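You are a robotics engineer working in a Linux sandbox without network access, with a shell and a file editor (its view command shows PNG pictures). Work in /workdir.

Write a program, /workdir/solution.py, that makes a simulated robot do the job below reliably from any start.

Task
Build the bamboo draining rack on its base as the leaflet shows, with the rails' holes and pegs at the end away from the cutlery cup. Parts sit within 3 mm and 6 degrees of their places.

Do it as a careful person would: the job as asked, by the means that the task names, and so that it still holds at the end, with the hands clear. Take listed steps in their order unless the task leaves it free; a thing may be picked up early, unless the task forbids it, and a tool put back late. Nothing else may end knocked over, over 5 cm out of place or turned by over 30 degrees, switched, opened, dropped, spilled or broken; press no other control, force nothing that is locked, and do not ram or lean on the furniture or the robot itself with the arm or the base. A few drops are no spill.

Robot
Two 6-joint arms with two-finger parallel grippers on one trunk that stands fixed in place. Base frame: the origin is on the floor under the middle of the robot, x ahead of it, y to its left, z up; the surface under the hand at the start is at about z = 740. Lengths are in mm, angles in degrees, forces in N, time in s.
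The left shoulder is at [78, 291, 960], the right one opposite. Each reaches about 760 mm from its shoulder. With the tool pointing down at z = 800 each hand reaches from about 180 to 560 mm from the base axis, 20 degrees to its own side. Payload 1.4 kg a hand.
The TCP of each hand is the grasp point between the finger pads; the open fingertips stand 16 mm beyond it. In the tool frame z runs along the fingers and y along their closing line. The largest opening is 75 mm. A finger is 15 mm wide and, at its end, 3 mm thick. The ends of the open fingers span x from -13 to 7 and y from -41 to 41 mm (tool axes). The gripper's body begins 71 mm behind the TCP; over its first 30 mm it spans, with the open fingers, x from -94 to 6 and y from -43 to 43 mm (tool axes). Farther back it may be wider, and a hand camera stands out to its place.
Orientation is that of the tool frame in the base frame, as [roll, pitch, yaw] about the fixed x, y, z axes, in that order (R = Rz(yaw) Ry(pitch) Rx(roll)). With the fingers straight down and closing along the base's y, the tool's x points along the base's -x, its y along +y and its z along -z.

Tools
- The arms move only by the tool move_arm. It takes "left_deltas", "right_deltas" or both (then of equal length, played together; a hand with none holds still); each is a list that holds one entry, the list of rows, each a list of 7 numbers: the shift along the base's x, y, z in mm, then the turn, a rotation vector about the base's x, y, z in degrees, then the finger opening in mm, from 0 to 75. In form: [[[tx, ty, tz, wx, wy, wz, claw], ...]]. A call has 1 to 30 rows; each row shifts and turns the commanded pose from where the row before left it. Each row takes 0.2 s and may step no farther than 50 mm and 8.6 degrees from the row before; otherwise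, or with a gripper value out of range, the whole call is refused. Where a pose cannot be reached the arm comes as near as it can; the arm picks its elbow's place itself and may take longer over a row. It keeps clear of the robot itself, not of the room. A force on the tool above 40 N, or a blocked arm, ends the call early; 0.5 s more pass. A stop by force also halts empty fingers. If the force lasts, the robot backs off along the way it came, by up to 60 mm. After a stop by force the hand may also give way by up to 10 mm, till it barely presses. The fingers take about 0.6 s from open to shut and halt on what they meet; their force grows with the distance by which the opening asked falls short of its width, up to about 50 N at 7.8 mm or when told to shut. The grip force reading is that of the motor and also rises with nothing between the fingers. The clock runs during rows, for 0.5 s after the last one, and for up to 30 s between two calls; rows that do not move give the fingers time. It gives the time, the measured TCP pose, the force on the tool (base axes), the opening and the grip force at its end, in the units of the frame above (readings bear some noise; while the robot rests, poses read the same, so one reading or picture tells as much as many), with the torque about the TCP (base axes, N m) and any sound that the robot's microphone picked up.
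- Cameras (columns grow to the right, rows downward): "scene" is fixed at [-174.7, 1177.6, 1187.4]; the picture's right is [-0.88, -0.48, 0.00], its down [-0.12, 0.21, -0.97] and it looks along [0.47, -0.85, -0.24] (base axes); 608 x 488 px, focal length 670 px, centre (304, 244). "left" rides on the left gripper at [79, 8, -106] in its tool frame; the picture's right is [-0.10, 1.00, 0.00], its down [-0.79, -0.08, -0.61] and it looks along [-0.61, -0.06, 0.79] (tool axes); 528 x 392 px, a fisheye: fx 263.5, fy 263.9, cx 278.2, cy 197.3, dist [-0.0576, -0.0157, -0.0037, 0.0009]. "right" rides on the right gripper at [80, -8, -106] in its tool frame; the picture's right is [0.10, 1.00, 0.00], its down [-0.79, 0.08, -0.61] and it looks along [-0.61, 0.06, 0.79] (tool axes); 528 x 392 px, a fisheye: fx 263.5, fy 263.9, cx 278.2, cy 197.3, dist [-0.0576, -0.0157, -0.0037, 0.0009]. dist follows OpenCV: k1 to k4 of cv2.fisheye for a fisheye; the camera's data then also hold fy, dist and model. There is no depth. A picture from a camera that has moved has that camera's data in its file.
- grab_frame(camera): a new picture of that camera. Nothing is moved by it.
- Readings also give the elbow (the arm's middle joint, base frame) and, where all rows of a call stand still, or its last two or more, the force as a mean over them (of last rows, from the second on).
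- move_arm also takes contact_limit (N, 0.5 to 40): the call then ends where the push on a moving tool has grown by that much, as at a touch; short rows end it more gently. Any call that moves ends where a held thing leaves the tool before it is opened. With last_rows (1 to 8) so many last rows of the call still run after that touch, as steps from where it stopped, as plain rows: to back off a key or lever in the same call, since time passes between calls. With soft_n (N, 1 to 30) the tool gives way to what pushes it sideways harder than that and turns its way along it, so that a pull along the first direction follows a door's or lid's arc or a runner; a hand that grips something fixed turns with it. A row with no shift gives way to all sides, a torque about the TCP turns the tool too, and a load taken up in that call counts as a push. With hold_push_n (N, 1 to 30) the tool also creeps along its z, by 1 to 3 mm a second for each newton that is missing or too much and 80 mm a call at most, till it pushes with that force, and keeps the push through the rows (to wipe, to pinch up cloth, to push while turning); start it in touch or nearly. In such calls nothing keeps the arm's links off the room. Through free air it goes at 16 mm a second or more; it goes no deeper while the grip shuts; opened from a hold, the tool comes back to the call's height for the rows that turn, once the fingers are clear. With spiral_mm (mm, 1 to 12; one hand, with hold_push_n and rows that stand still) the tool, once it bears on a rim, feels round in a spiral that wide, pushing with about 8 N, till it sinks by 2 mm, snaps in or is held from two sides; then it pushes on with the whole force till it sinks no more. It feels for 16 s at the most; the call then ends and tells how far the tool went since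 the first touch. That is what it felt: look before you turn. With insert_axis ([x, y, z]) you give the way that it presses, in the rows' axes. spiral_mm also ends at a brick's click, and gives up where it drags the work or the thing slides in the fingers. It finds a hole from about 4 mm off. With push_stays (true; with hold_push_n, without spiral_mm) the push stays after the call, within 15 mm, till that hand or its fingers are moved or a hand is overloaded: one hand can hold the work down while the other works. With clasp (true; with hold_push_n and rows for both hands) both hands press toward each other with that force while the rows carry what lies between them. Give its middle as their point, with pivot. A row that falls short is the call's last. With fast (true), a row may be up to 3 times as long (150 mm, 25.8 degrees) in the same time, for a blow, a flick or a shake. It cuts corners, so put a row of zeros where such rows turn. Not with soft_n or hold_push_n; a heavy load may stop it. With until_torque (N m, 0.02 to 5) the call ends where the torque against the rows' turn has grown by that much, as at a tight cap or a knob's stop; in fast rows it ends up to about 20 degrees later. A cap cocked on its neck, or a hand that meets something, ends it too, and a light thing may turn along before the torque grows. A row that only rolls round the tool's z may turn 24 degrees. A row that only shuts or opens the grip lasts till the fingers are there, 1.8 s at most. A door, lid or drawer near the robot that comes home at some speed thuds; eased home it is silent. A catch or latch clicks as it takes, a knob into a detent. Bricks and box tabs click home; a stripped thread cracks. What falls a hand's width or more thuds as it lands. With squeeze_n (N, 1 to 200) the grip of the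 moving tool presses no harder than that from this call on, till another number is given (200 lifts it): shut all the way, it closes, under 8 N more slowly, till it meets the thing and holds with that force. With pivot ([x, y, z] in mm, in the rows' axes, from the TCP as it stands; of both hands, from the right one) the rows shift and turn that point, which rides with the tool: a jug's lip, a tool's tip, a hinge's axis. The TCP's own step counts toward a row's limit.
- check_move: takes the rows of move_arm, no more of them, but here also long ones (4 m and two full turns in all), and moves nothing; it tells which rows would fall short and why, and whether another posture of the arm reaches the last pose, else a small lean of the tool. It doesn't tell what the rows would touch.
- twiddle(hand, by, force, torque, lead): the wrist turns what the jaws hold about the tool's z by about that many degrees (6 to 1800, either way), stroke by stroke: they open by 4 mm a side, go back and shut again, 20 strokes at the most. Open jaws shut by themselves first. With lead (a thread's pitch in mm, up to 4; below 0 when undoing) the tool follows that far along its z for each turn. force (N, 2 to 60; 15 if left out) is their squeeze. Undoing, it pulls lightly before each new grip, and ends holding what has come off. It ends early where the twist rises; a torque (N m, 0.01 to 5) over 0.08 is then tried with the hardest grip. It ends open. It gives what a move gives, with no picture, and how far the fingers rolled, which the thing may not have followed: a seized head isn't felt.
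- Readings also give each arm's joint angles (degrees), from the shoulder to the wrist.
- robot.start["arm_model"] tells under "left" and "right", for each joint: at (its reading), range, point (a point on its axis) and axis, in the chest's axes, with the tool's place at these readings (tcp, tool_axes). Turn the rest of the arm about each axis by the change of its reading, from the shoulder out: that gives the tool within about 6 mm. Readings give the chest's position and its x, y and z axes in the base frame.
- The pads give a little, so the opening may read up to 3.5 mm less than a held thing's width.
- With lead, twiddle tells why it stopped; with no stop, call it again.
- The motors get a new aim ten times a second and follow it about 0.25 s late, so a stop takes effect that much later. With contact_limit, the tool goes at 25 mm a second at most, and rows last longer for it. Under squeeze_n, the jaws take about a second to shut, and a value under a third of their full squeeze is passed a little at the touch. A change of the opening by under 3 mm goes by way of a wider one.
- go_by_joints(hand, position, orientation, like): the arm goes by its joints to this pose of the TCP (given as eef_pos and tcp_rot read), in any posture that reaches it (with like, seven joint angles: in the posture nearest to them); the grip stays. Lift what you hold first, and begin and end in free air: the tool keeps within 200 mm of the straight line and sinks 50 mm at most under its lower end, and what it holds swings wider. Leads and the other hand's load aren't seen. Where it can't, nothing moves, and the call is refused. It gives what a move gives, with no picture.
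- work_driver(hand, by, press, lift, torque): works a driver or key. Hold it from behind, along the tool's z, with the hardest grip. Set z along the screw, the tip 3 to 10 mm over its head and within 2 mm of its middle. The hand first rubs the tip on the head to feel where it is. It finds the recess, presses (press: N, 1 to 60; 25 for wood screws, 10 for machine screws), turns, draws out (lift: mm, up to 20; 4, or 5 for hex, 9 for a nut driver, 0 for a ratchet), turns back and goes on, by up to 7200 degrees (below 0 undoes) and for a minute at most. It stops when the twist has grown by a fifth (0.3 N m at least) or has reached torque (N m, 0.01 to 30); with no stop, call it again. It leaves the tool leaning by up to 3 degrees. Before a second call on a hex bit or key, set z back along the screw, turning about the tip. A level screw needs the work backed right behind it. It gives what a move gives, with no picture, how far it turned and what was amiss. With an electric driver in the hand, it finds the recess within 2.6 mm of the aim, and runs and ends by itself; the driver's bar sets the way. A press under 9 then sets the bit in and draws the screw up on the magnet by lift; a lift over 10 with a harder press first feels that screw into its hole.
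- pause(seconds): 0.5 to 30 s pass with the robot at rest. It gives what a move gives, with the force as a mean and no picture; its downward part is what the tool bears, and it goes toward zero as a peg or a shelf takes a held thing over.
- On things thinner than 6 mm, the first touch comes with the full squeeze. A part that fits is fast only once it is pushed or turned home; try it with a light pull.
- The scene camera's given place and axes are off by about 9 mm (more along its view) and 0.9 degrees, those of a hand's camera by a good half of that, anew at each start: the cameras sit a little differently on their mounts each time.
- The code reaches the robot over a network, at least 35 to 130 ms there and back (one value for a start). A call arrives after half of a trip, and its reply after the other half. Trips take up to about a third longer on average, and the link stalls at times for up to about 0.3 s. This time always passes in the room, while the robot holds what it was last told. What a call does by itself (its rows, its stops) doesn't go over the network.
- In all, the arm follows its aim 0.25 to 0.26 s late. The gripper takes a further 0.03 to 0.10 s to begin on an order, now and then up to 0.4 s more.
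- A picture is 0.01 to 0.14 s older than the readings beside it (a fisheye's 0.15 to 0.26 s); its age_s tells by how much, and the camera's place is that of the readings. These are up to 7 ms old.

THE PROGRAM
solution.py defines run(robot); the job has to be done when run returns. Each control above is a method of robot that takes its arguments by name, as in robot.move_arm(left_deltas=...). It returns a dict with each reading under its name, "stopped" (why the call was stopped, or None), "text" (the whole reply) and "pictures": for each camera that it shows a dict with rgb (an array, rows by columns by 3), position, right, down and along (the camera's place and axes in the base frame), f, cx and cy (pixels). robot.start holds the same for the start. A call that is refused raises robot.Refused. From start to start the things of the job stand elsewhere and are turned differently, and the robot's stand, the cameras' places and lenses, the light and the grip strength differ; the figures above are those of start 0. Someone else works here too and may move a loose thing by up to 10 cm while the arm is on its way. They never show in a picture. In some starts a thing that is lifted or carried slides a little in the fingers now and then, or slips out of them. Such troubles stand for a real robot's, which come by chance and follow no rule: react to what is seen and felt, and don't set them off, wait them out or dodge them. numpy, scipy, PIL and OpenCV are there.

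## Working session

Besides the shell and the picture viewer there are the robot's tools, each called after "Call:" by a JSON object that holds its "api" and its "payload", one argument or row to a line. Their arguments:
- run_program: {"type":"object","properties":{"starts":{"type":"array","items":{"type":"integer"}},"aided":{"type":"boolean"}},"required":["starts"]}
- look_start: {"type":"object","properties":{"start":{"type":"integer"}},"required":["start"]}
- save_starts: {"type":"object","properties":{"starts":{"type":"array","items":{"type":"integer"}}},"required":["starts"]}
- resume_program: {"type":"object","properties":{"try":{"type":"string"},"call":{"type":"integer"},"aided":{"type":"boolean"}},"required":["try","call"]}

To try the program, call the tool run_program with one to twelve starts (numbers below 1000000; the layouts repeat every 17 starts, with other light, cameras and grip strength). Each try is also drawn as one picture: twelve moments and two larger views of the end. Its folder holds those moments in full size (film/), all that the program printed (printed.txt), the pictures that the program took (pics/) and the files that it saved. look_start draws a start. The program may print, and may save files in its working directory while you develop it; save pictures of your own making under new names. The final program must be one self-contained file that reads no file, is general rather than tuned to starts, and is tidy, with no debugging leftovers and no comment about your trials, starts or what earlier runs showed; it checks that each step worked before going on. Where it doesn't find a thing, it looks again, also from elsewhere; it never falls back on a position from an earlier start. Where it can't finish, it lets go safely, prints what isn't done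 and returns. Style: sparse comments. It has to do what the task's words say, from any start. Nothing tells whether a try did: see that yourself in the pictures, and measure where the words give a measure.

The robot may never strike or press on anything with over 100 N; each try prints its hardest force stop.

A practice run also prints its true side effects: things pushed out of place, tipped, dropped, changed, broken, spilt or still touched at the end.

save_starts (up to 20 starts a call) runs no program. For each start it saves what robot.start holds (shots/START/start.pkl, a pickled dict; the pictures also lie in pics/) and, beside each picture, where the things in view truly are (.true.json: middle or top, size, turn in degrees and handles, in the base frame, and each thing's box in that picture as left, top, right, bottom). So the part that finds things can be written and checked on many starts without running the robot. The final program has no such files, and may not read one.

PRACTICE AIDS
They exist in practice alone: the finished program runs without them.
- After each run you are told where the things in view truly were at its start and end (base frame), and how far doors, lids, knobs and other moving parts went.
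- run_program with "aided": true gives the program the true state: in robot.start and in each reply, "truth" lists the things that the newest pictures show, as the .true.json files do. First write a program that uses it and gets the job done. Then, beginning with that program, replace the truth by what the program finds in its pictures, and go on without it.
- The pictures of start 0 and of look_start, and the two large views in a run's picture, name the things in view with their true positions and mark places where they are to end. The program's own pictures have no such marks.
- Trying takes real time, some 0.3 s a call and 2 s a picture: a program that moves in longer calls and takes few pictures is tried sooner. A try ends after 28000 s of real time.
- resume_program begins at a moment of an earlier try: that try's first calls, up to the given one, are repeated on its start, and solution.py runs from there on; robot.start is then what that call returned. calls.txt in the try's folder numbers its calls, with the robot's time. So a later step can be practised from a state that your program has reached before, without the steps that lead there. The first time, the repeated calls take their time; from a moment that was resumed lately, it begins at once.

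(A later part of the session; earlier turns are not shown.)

Call:
{"api": "run_program", "payload": {
  "starts": [314,400,401,402,403,404,405,406,407,408,409,410]
}}

```text
start 314: the program ran to its end; ended at 546 s after 284 calls; force stops 0; side effects: none; picture: runs/029_start314/film.png
truly, at the start (base frame, mm): bamboo end piece middle [639.0, -299.0, 770.0], turned 154.0 degrees; drilled bamboo rail middle [454.0, 275.0, 768.0], turned 0.0 degrees; brown peg middle [519.0, -140.0, 794.0], turned 90.0 degrees; brown peg middle [574.0, -140.0, 794.0], turned 90.0 degrees; brown peg middle [519.0, -190.0, 794.0], turned 90.0 degrees; bamboo end piece middle [331.0, -103.0, 774.0], turned 86.0 degrees; drilled bamboo rail middle [454.0, 350.0, 768.0], turned 0.0 degrees; brown peg middle [574.0, -190.0, 794.0], turned 90.0 degrees; brown peg middle [519.0, -240.0, 794.0], turned 90.0 degrees; brown peg middle [574.0, -240.0, 794.0], turned 90.0 degrees; cutlery cup middle [326.0, -268.0, 794.0], turned 129.0 degrees; cup divider middle [439.0, -260.0, 804.0], turned -90.0 degrees; rack base middle [474.0, 65.0, 760.0], turned -90.0 degrees; white parts board middle [454.0, 65.0, 755.0], turned -90.0 degrees; rack leaflet middle [753.0, 45.0, 873.0], turned -91.0 degrees
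truly, at the end (base frame, mm): bamboo end piece middle [475.0, 191.0, 778.0], turned 180.0 degrees; drilled bamboo rail middle [517.0, 66.0, 797.0], turned -90.0 degrees; brown peg middle [518.0, 156.0, 837.0], turned 90.0 degrees; brown peg middle [517.0, 111.0, 837.0], turned 120.0 degrees; brown peg middle [434.0, 156.0, 837.0], turned 135.0 degrees; bamboo end piece middle [475.0, -59.0, 778.0], turned 0.0 degrees; drilled bamboo rail middle [433.0, 65.0, 797.0], turned -90.0 degrees; brown peg middle [518.0, 66.0, 837.0], turned 135.0 degrees; brown peg middle [434.0, 111.0, 837.0], turned 120.0 degrees; brown peg middle [433.0, 65.0, 837.0], turned 150.0 degrees; cutlery cup middle [474.0, -3.0, 798.0], turned 90.0 degrees; cup divider middle [474.0, -3.0, 812.0], turned -179.0 degrees; rack base middle [475.0, 65.0, 760.0], turned -90.0 degrees
the rack is built

start 400: the program ran to its end; ended at 638 s after 326 calls; force stops 0; side effects: none; picture: runs/029_start400/film.png
truly, at the start (base frame, mm): bamboo end piece middle [320.0, 18.0, 774.0], turned -120.0 degrees; drilled bamboo rail middle [454.0, 275.0, 768.0], turned 0.0 degrees; brown peg middle [519.0, -140.0, 794.0], turned 90.0 degrees; brown peg middle [574.0, -140.0, 794.0], turned 90.0 degrees; brown peg middle [519.0, -190.0, 794.0], turned 90.0 degrees; bamboo end piece middle [636.0, -289.0, 746.0], turned 98.0 degrees; drilled bamboo rail middle [437.0, 329.0, 768.0], turned 172.0 degrees; brown peg middle [574.0, -190.0, 794.0], turned 90.0 degrees; brown peg middle [519.0, -240.0, 794.0], turned 90.0 degrees; brown peg middle [574.0, -240.0, 794.0], turned 90.0 degrees; cutlery cup middle [364.0, -260.0, 794.0], turned -90.0 degrees; cup divider middle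 [439.0, -260.0, 804.0], turned -90.0 degrees; rack base middle [474.0, 65.0, 760.0], turned -90.0 degrees; white parts board middle [454.0, 65.0, 755.0], turned -90.0 degrees; rack leaflet middle [731.0, 147.0, 873.0], turned -90.0 degrees
truly, at the end (base frame, mm): bamboo end piece middle [475.0, -60.0, 778.0], turned 180.0 degrees; drilled bamboo rail middle [434.0, 65.0, 797.0], turned -90.0 degrees; brown peg middle [517.0, 155.0, 837.0], turned 89.0 degrees; brown peg middle [517.0, 110.0, 837.0], turned 120.0 degrees; brown peg middle [434.0, 155.0, 837.0], turned 150.0 degrees; bamboo end piece middle [475.0, 190.0, 778.0], turned 0.0 degrees; drilled bamboo rail middle [517.0, 65.0, 797.0], turned -90.0 degrees; brown peg middle [517.0, 65.0, 837.0], turned 135.0 degrees; brown peg middle [434.0, 110.0, 837.0], turned 120.0 degrees; brown peg middle [434.0, 65.0, 837.0], turned 150.0 degrees; cutlery cup middle [475.0, -3.0, 798.0], turned -90.0 degrees; cup divider middle [476.0, -3.0, 812.0], turned -180.0 degrees; rack base middle [475.0, 65.0, 760.0], turned -90.0 degrees; white parts board middle [454.0, 65.0, 755.0], turned -90.0 degrees
the rack is built

start 401: the program ran to its end; ended at 565 s after 289 calls; force stops 0; side effects: none; picture: runs/029_start401/film.png
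truly, at the start (base frame, mm): bamboo end piece middle [512.0, -307.0, 746.0], turned 26.0 degrees; drilled bamboo rail middle [404.0, 325.0, 768.0], turned 0.0 degrees; brown peg middle [469.0, -90.0, 794.0], turned 90.0 degrees; brown peg middle [524.0, -90.0, 794.0], turned 90.0 degrees; brown peg middle [469.0, -140.0, 794.0], turned 90.0 degrees; bamboo end piece middle [294.0, -81.0, 774.0], turned 23.0 degrees; drilled bamboo rail middle [425.0, 492.0, 768.0], turned -75.0 degrees; brown peg middle [524.0, -140.0, 794.0], turned 90.0 degrees; brown peg middle [469.0, -190.0, 794.0], turned 90.0 degrees; brown peg middle [524.0, -190.0, 794.0], turned 90.0 degrees; cutlery cup middle [314.0, -210.0, 794.0], turned -90.0 degrees; cup divider middle [389.0, -210.0, 804.0], turned -90.0 degrees; rack base middle [424.0, 115.0, 760.0], turned -90.0 degrees; white parts board middle [404.0, 115.0, 755.0], turned -90.0 degrees; rack leaflet middle [708.0, 97.0, 873.0], turned -81.0 degrees
truly, at the end (base frame, mm): bamboo end piece middle [425.0, 240.0, 778.0], turned 0.0 degrees; drilled bamboo rail middle [467.0, 115.0, 797.0], turned -90.0 degrees; brown peg middle [468.0, 205.0, 837.0], turned 120.0 degrees; brown peg middle [467.0, 160.0, 837.0], turned 119.0 degrees; brown peg middle [468.0, 115.0, 837.0], turned 120.0 degrees; bamboo end piece middle [425.0, -10.0, 778.0], turned 0.0 degrees; drilled bamboo rail middle [383.0, 116.0, 797.0], turned -90.0 degrees; brown peg middle [383.0, 206.0, 837.0], turned 89.0 degrees; brown peg middle [383.0, 160.0, 837.0], turned 135.0 degrees; brown peg middle [383.0, 116.0, 837.0], turned 90.0 degrees; cutlery cup middle [424.0, 48.0, 798.0], turned -90.0 degrees; cup divider middle [425.0, 48.0, 812.0], turned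 -180.0 degrees; rack base middle [424.0, 115.0, 760.0], turned -90.0 degrees; white parts board middle [404.0, 115.0, 755.0], turned -90.0 degrees
the rack is built

start 402: the program ran to its end; ended at 572 s after 300 calls; force stops 0; side effects: none; picture: runs/029_start402/film.png
truly, at the start (base frame, mm): bamboo end piece middle [238.0, -12.0, 762.0], turned 92.0 degrees; drilled bamboo rail middle [404.0, 275.0, 768.0], turned 0.0 degrees; brown peg middle [469.0, -140.0, 794.0], turned 90.0 degrees; brown peg middle [524.0, -140.0, 794.0], turned 90.0 degrees; brown peg middle [469.0, -190.0, 794.0], turned 90.0 degrees; bamboo end piece middle [370.0, -355.0, 762.0], turned 177.0 degrees; drilled bamboo rail middle [383.0, 447.0, 767.0], turned 55.0 degrees; brown peg middle [524.0, -190.0, 794.0], turned 90.0 degrees; brown peg middle [469.0, -240.0, 794.0], turned 90.0 degrees; brown peg middle [524.0, -240.0, 794.0], turned 90.0 degrees; cutlery cup middle [314.0, -260.0, 794.0], turned -90.0 degrees; cup divider middle [389.0, -260.0, 804.0], turned -90.0 degrees; rack base middle [424.0, 65.0, 760.0], turned -90.0 degrees; white parts board middle [404.0, 65.0, 755.0], turned -90.0 degrees; rack leaflet middle [689.0, 1.0, 873.0], turned -89.0 degrees
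truly, at the end (base frame, mm): bamboo end piece middle [426.0, 190.0, 778.0], turned 180.0 degrees; drilled bamboo rail middle [468.0, 65.0, 797.0], turned -90.0 degrees; brown peg middle [468.0, 155.0, 837.0], turned 121.0 degrees; brown peg middle [468.0, 65.0, 837.0], turned 135.0 degrees; brown peg middle [468.0, 110.0, 837.0], turned 105.0 degrees; bamboo end piece middle [425.0, -60.0, 778.0], turned 180.0 degrees; drilled bamboo rail middle [384.0, 65.0, 797.0], turned -90.0 degrees; brown peg middle [384.0, 110.0, 837.0], turned 135.0 degrees; brown peg middle [384.0, 155.0, 837.0], turned 135.0 degrees; brown peg middle [383.0, 65.0, 837.0], turned 165.0 degrees; cutlery cup middle [424.0, -3.0, 798.0], turned -90.0 degrees; cup divider middle [425.0, -4.0, 812.0], turned -180.0 degrees; rack base middle [425.0, 65.0, 760.0], turned -90.0 degrees; white parts board middle [404.0, 65.0, 755.0], turned -90.0 degrees; red napkin middle [612.0, 580.0, 755.0], its own corners [[661.0, 618.0, 741.0], [715.0, 566.0, 741.0], [564.0, 481.0, 746.0], [530.0, 682.0, 741.0]], 35% lying open
the rack is built

start 403: the program ran to its end; ended at 564 s after 285 calls; force stops 0; side effects: none; picture: runs/029_start403/film.png
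truly, at the start (base frame, mm): bamboo end piece middle [309.0, -331.0, 774.0], turned -97.0 degrees; drilled bamboo rail middle [454.0, 225.0, 768.0], turned 0.0 degrees; brown peg middle [519.0, -190.0, 794.0], turned 90.0 degrees; brown peg middle [574.0, -190.0, 794.0], turned 90.0 degrees; brown peg middle [519.0, -240.0, 794.0], turned 90.0 degrees; bamboo end piece middle [389.0, -240.0, 774.0], turned 180.0 degrees; drilled bamboo rail middle [493.0, 324.0, 768.0], turned 20.0 degrees; brown peg middle [574.0, -240.0, 794.0], turned 90.0 degrees; brown peg middle [519.0, -290.0, 794.0], turned 90.0 degrees; brown peg middle [574.0, -290.0, 794.0], turned 90.0 degrees; cutlery cup middle [364.0, -310.0, 794.0], turned -90.0 degrees; cup divider middle [439.0, -310.0, 804.0], turned -90.0 degrees; rack base middle [474.0, 15.0, 760.0], turned -90.0 degrees; white parts board middle [454.0, 15.0, 755.0], turned -90.0 degrees; rack leaflet middle [739.0, 5.0, 873.0], turned -85.0 degrees
truly, at the end (base frame, mm): bamboo end piece middle [475.0, 141.0, 778.0], turned 0.0 degrees; drilled bamboo rail middle [517.0, 15.0, 797.0], turned -90.0 degrees; brown peg middle [518.0, 106.0, 837.0], turned 120.0 degrees; brown peg middle [518.0, 61.0, 837.0], turned 105.0 degrees; brown peg middle [434.0, 60.0, 837.0], turned 120.0 degrees; bamboo end piece middle [475.0, -109.0, 778.0], turned 180.0 degrees; drilled bamboo rail middle [433.0, 15.0, 797.0], turned -90.0 degrees; brown peg middle [434.0, 105.0, 837.0], turned 135.0 degrees; brown peg middle [518.0, 15.0, 837.0], turned 135.0 degrees; brown peg middle [433.0, 15.0, 837.0], turned 105.0 degrees; cutlery cup middle [475.0, -53.0, 798.0], turned -90.0 degrees; cup divider middle [474.0, -54.0, 812.0],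 turned 0.0 degrees
the rack is built

start 404: the program ran to its end; ended at 608 s after 310 calls; force stops 0; side effects: none; picture: runs/029_start404/film.png
truly, at the start (base frame, mm): bamboo end piece middle [278.0, -131.0, 774.0], turned 71.0 degrees; drilled bamboo rail middle [413.0, 233.0, 768.0], turned 163.0 degrees; brown peg middle [469.0, -190.0, 794.0], turned 90.0 degrees; brown peg middle [524.0, -190.0, 794.0], turned 90.0 degrees; brown peg middle [469.0, -240.0, 794.0], turned 90.0 degrees; bamboo end piece middle [621.0, -297.0, 762.0], turned -71.0 degrees; drilled bamboo rail middle [412.0, 359.0, 768.0], turned -6.0 degrees; brown peg middle [524.0, -240.0, 794.0], turned 90.0 degrees; brown peg middle [469.0, -290.0, 794.0], turned 90.0 degrees; brown peg middle [524.0, -290.0, 794.0], turned 90.0 degrees; cutlery cup middle [314.0, -310.0, 794.0], turned -90.0 degrees; cup divider middle [389.0, -310.0, 804.0], turned -90.0 degrees; rack base middle [424.0, 15.0, 760.0], turned -90.0 degrees; white parts board middle [404.0, 15.0, 755.0], turned -90.0 degrees; rack leaflet middle [683.0, 48.0, 873.0], turned -91.0 degrees
truly, at the end (base frame, mm): bamboo end piece middle [424.0, -109.0, 778.0], turned 0.0 degrees; drilled bamboo rail middle [466.0, 16.0, 797.0], turned -90.0 degrees; brown peg middle [466.0, 61.0, 837.0], turned 135.0 degrees; brown peg middle [466.0, 107.0, 837.0], turned 121.0 degrees; brown peg middle [466.0, 16.0, 837.0], turned 135.0 degrees; bamboo end piece middle [424.0, 141.0, 778.0], turned -180.0 degrees; drilled bamboo rail middle [382.0, 16.0, 797.0], turned -90.0 degrees; brown peg middle [382.0, 16.0, 837.0], turned 90.0 degrees; brown peg middle [382.0, 106.0, 837.0], turned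 134.0 degrees; brown peg middle [382.0, 61.0, 837.0], turned 165.0 degrees; cutlery cup middle [424.0, -53.0, 798.0], turned 90.0 degrees; cup divider middle [424.0, -54.0, 812.0], turned 0.0 degrees; red napkin middle [612.0, 530.0, 755.0], its own corners [[661.0, 569.0, 741.0], [715.0, 516.0, 741.0], [564.0, 431.0, 746.0], [530.0, 632.0, 741.0]], 35% lying open
the end piece slipped out of the right hand
the rack is built

start 405: the program ran to its end; ended at 521 s after 272 calls; force stops 0; side effects: none; picture: runs/029_start405/film.png
truly, at the start (base frame, mm): bamboo end piece middle [263.0, -69.0, 774.0], turned 180.0 degrees; drilled bamboo rail middle [354.0, 325.0, 768.0], turned 0.0 degrees; brown peg middle [419.0, -90.0, 794.0], turned 90.0 degrees; brown peg middle [474.0, -90.0, 794.0], turned 90.0 degrees; brown peg middle [419.0, -140.0, 794.0], turned 90.0 degrees; bamboo end piece middle [289.0, -140.0, 774.0], turned -180.0 degrees; drilled bamboo rail middle [354.0, 400.0, 768.0], turned 0.0 degrees; brown peg middle [474.0, -140.0, 794.0], turned 90.0 degrees; brown peg middle [419.0, -190.0, 794.0], turned 90.0 degrees; brown peg middle [474.0, -190.0, 794.0], turned 90.0 degrees; cutlery cup middle [226.0, -219.0, 794.0], turned 121.0 degrees; cup divider middle [339.0, -210.0, 804.0], turned -90.0 degrees; rack base middle [374.0, 115.0, 760.0], turned -90.0 degrees; white parts board middle [354.0, 115.0, 755.0], turned -90.0 degrees; rack leaflet middle [661.0, 102.0, 873.0], turned -97.0 degrees
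truly, at the end (base frame, mm): bamboo end piece middle [375.0, -10.0, 778.0], turned -180.0 degrees; drilled bamboo rail middle [417.0, 116.0, 797.0], turned -90.0 degrees; brown peg middle [418.0, 206.0, 837.0], turned 122.0 degrees; brown peg middle [418.0, 161.0, 837.0], turned 120.0 degrees; brown peg middle [418.0, 116.0, 837.0], turned 135.0 degrees; bamboo end piece middle [375.0, 240.0, 778.0], turned 0.0 degrees; drilled bamboo rail middle [333.0, 115.0, 797.0], turned -90.0 degrees; brown peg middle [333.0, 205.0, 837.0], turned 121.0 degrees; brown peg middle [333.0, 160.0, 837.0], turned 135.0 degrees; brown peg middle [334.0, 115.0, 837.0], turned 149.0 degrees; cutlery cup middle [375.0, 46.0, 798.0], turned -90.0 degrees; cup divider middle [376.0, 46.0, 812.0], turned 0.0 degrees; rack base middle [375.0, 115.0, 760.0], turned -90.0 degrees; white parts board middle [354.0, 115.0, 755.0], turned -90.0 degrees; red napkin middle [562.0, 630.0, 755.0], its own corners [[611.0, 669.0, 741.0], [665.0, 616.0, 741.0], [514.0, 531.0, 746.0], [480.0, 732.0, 741.0]], 35% lying open
the rack is built

start 406: the program ran to its end; ended at 521 s after 277 calls; force stops 0; side effects: none; picture: runs/029_start406/film.png
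truly, at the start (base frame, mm): bamboo end piece middle [526.0, -334.0, 762.0], turned -11.0 degrees; drilled bamboo rail middle [404.0, 275.0, 768.0], turned 0.0 degrees; brown peg middle [469.0, -140.0, 794.0], turned 90.0 degrees; brown peg middle [524.0, -140.0, 794.0], turned 90.0 degrees; brown peg middle [469.0, -190.0, 794.0], turned 90.0 degrees; bamboo end piece middle [302.0, -151.0, 774.0], turned 180.0 degrees; drilled bamboo rail middle [404.0, 350.0, 768.0], turned 0.0 degrees; brown peg middle [524.0, -190.0, 794.0], turned 90.0 degrees; brown peg middle [469.0, -240.0, 794.0], turned 90.0 degrees; brown peg middle [524.0, -240.0, 794.0], turned 90.0 degrees; cutlery cup middle [314.0, -260.0, 794.0], turned -90.0 degrees; cup divider middle [389.0, -260.0, 804.0], turned -90.0 degrees; rack base middle [424.0, 65.0, 760.0], turned -90.0 degrees; white parts board middle [404.0, 65.0, 755.0], turned -90.0 degrees; rack leaflet middle [702.0, 17.0, 873.0], turned -98.0 degrees
truly, at the end (base frame, mm): bamboo end piece middle [425.0, -60.0, 778.0], turned 0.0 degrees; drilled bamboo rail middle [467.0, 65.0, 797.0], turned -90.0 degrees; brown peg middle [467.0, 155.0, 837.0], turned 120.0 degrees; brown peg middle [468.0, 65.0, 837.0], turned 135.0 degrees; brown peg middle [467.0, 110.0, 837.0], turned 104.0 degrees; bamboo end piece middle [425.0, 190.0, 778.0], turned 0.0 degrees; drilled bamboo rail middle [383.0, 65.0, 797.0], turned -90.0 degrees; brown peg middle [384.0, 110.0, 837.0], turned 135.0 degrees; brown peg middle [384.0, 155.0, 837.0], turned 135.0 degrees; brown peg middle [383.0, 65.0, 837.0], turned 135.0 degrees; cutlery cup middle [424.0, -2.0, 798.0], turned -90.0 degrees; cup divider middle [424.0, -2.0, 812.0], turned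 -180.0 degrees; rack base middle [424.0, 65.0, 760.0], turned -90.0 degrees; white parts board middle [404.0, 65.0, 755.0], turned -90.0 degrees
the rack is built

start 407: the program ran to its end; ended at 562 s after 299 calls; force stops 0; side effects: none; picture: runs/029_start407/film.png
truly, at the start (base frame, mm): bamboo end piece middle [389.0, -185.0, 774.0], turned 180.0 degrees; drilled bamboo rail middle [454.0, 225.0, 768.0], turned 0.0 degrees; brown peg middle [519.0, -190.0, 794.0], turned 90.0 degrees; brown peg middle [574.0, -190.0, 794.0], turned 90.0 degrees; brown peg middle [519.0, -240.0, 794.0], turned 90.0 degrees; bamboo end piece middle [290.0, -174.0, 762.0], turned -87.0 degrees; drilled bamboo rail middle [421.0, 294.0, 768.0], turned 14.0 degrees; brown peg middle [574.0, -240.0, 794.0], turned 90.0 degrees; brown peg middle [519.0, -290.0, 794.0], turned 90.0 degrees; brown peg middle [574.0, -290.0, 794.0], turned 90.0 degrees; cutlery cup middle [364.0, -310.0, 794.0], turned -90.0 degrees; cup divider middle [439.0, -310.0, 804.0], turned -90.0 degrees; rack base middle [474.0, 15.0, 760.0], turned -90.0 degrees; white parts board middle [454.0, 15.0, 755.0], turned -90.0 degrees
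truly, at the end (base frame, mm): bamboo end piece middle [475.0, -109.0, 778.0], turned 180.0 degrees; drilled bamboo rail middle [433.0, 16.0, 797.0], turned -90.0 degrees; brown peg middle [518.0, 106.0, 837.0], turned 122.0 degrees; brown peg middle [518.0, 60.0, 837.0], turned 105.0 degrees; brown peg middle [433.0, 106.0, 837.0], turned 120.0 degrees; bamboo end piece middle [475.0, 141.0, 778.0], turned 0.0 degrees; drilled bamboo rail middle [517.0, 15.0, 797.0], turned -90.0 degrees; brown peg middle [433.0, 61.0, 837.0], turned 135.0 degrees; brown peg middle [518.0, 15.0, 837.0], turned 120.0 degrees; brown peg middle [433.0, 16.0, 837.0], turned 150.0 degrees; cutlery cup middle [475.0, -53.0, 798.0], turned -90.0 degrees; cup divider middle [476.0, -53.0, 812.0], turned 0.0 degrees
the rail isn't where it was
the rack is built

start 408: the program ran to its end; ended at 571 s after 283 calls; force stops 0; side effects: none; picture: runs/029_start408/film.png
truly, at the start (base frame, mm): bamboo end piece middle [388.0, -109.0, 774.0], turned 1.0 degrees; drilled bamboo rail middle [454.0, 325.0, 768.0], turned 0.0 degrees; brown peg middle [519.0, -90.0, 794.0], turned 90.0 degrees; brown peg middle [574.0, -90.0, 794.0], turned 90.0 degrees; brown peg middle [519.0, -140.0, 794.0], turned 90.0 degrees; bamboo end piece middle [617.0, -212.0, 762.0], turned 93.0 degrees; drilled bamboo rail middle [492.0, 408.0, 768.0], turned -15.0 degrees; brown peg middle [574.0, -140.0, 794.0], turned 90.0 degrees; brown peg middle [519.0, -190.0, 794.0], turned 90.0 degrees; brown peg middle [574.0, -190.0, 794.0], turned 90.0 degrees; cutlery cup middle [364.0, -210.0, 794.0], turned -90.0 degrees; cup divider middle [439.0, -210.0, 804.0], turned -90.0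 degrees; rack base middle [474.0, 115.0, 760.0], turned -90.0 degrees; white parts board middle [454.0, 115.0, 755.0], turned -90.0 degrees
truly, at the end (base frame, mm): bamboo end piece middle [475.0, 240.0, 778.0], turned 0.0 degrees; drilled bamboo rail middle [517.0, 115.0, 797.0], turned -90.0 degrees; brown peg middle [518.0, 205.0, 837.0], turned 120.0 degrees; brown peg middle [433.0, 205.0, 837.0], turned 76.0 degrees; brown peg middle [517.0, 160.0, 837.0], turned 105.0 degrees; bamboo end piece middle [475.0, -10.0, 778.0], turned 180.0 degrees; drilled bamboo rail middle [433.0, 115.0, 797.0], turned -90.0 degrees; brown peg middle [518.0, 115.0, 837.0], turned 90.0 degrees; brown peg middle [434.0, 160.0, 837.0], turned 90.0 degrees; brown peg middle [433.0, 115.0, 837.0], turned 150.0 degrees; cutlery cup middle [475.0, 47.0, 798.0], turned -90.0 degrees; cup divider middle [476.0, 48.0, 812.0], turned -180.0 degrees; rack base middle [475.0, 115.0, 760.0], turned -90.0 degrees; white parts board middle [454.0, 115.0, 755.0], turned -90.0 degrees
the rack is built

start 409: the program ran to its end; ended at 506 s after 267 calls; force stops 0; side effects: none; picture: runs/029_start409/film.png
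truly, at the start (base frame, mm): bamboo end piece middle [284.0, 39.0, 774.0], turned 65.0 degrees; drilled bamboo rail middle [404.0, 225.0, 768.0], turned 0.0 degrees; brown peg middle [469.0, -190.0, 794.0], turned 90.0 degrees; brown peg middle [524.0, -190.0, 794.0], turned 90.0 degrees; brown peg middle [469.0, -240.0, 794.0], turned 90.0 degrees; bamboo end piece middle [517.0, -385.0, 770.0], turned -35.0 degrees; drilled bamboo rail middle [435.0, 360.0, 768.0], turned -3.0 degrees; brown peg middle [524.0, -240.0, 794.0], turned 90.0 degrees; brown peg middle [469.0, -290.0, 794.0], turned 90.0 degrees; brown peg middle [524.0, -290.0, 794.0], turned 90.0 degrees; cutlery cup middle [314.0, -310.0, 794.0], turned -90.0 degrees; cup divider middle [389.0, -310.0, 804.0], turned -90.0 degrees; rack base middle [424.0, 15.0, 760.0], turned -90.0 degrees; white parts board middle [404.0, 15.0, 755.0], turned -90.0 degrees; rack leaflet middle [692.0, 100.0, 873.0], turned -94.0 degrees
truly, at the end (base frame, mm): bamboo end piece middle [425.0, 141.0, 778.0], turned 180.0 degrees; drilled bamboo rail middle [382.0, 15.0, 797.0], turned -90.0 degrees; brown peg middle [467.0, 61.0, 837.0], turned 135.0 degrees; brown peg middle [467.0, 106.0, 837.0], turned 120.0 degrees; brown peg middle [382.0, 106.0, 837.0], turned 120.0 degrees; bamboo end piece middle [425.0, -109.0, 778.0], turned 0.0 degrees; drilled bamboo rail middle [467.0, 16.0, 797.0], turned -90.0 degrees; brown peg middle [382.0, 15.0, 837.0], turned 90.0 degrees; brown peg middle [467.0, 16.0, 837.0], turned 135.0 degrees; brown peg middle [382.0, 60.0, 837.0], turned 165.0 degrees; cutlery cup middle [424.0, -53.0, 798.0], turned 90.0 degrees; cup divider middle [424.0, -54.0, 812.0], turned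 0.0 degrees; red napkin middle [612.0, 530.0, 755.0], its own corners [[661.0, 568.0, 741.0], [715.0, 516.0, 741.0], [564.0, 431.0, 746.0], [530.0, 632.0, 741.0]], 35% lying open
the rack is built

start 410: the program ran to its end; ended at 523 s after 275 calls; force stops 0; side effects: none; picture: runs/029_start410/film.png
truly, at the start (base frame, mm): bamboo end piece middle [371.0, -395.0, 762.0], turned -12.0 degrees; drilled bamboo rail middle [454.0, 225.0, 768.0], turned 0.0 degrees; brown peg middle [519.0, -190.0, 794.0], turned 90.0 degrees; brown peg middle [574.0, -190.0, 794.0], turned 90.0 degrees; brown peg middle [519.0, -240.0, 794.0], turned 90.0 degrees; bamboo end piece middle [277.0, -239.0, 762.0], turned -96.0 degrees; drilled bamboo rail middle [454.0, 300.0, 768.0], turned 0.0 degrees; brown peg middle [574.0, -240.0, 794.0], turned 90.0 degrees; brown peg middle [519.0, -290.0, 794.0], turned 90.0 degrees; brown peg middle [574.0, -290.0, 794.0], turned 90.0 degrees; cutlery cup middle [364.0, -310.0, 794.0], turned -90.0 degrees; cup divider middle [439.0, -310.0, 804.0], turned -90.0 degrees; white parts board middle [454.0, 15.0, 755.0], turned -90.0 degrees; rack base middle [474.0, 15.0, 760.0], turned -90.0 degrees
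truly, at the end (base frame, mm): bamboo end piece middle [475.0, -109.0, 778.0], turned 0.0 degrees; drilled bamboo rail middle [433.0, 15.0, 797.0], turned -90.0 degrees; brown peg middle [518.0, 61.0, 837.0], turned 120.0 degrees; brown peg middle [518.0, 106.0, 837.0], turned 120.0 degrees; brown peg middle [433.0, 15.0, 837.0], turned 90.0 degrees; bamboo end piece middle [475.0, 141.0, 778.0], turned 0.0 degrees; drilled bamboo rail middle [517.0, 16.0, 797.0], turned -90.0 degrees; brown peg middle [433.0, 105.0, 837.0], turned 135.0 degrees; brown peg middle [517.0, 16.0, 837.0], turned 105.0 degrees; brown peg middle [433.0, 60.0, 837.0], turned 150.0 degrees; cutlery cup middle [474.0, -53.0, 798.0], turned 90.0 degrees; cup divider middle [473.0, -52.0, 812.0], turned 0.0 degrees
the rack is built
```

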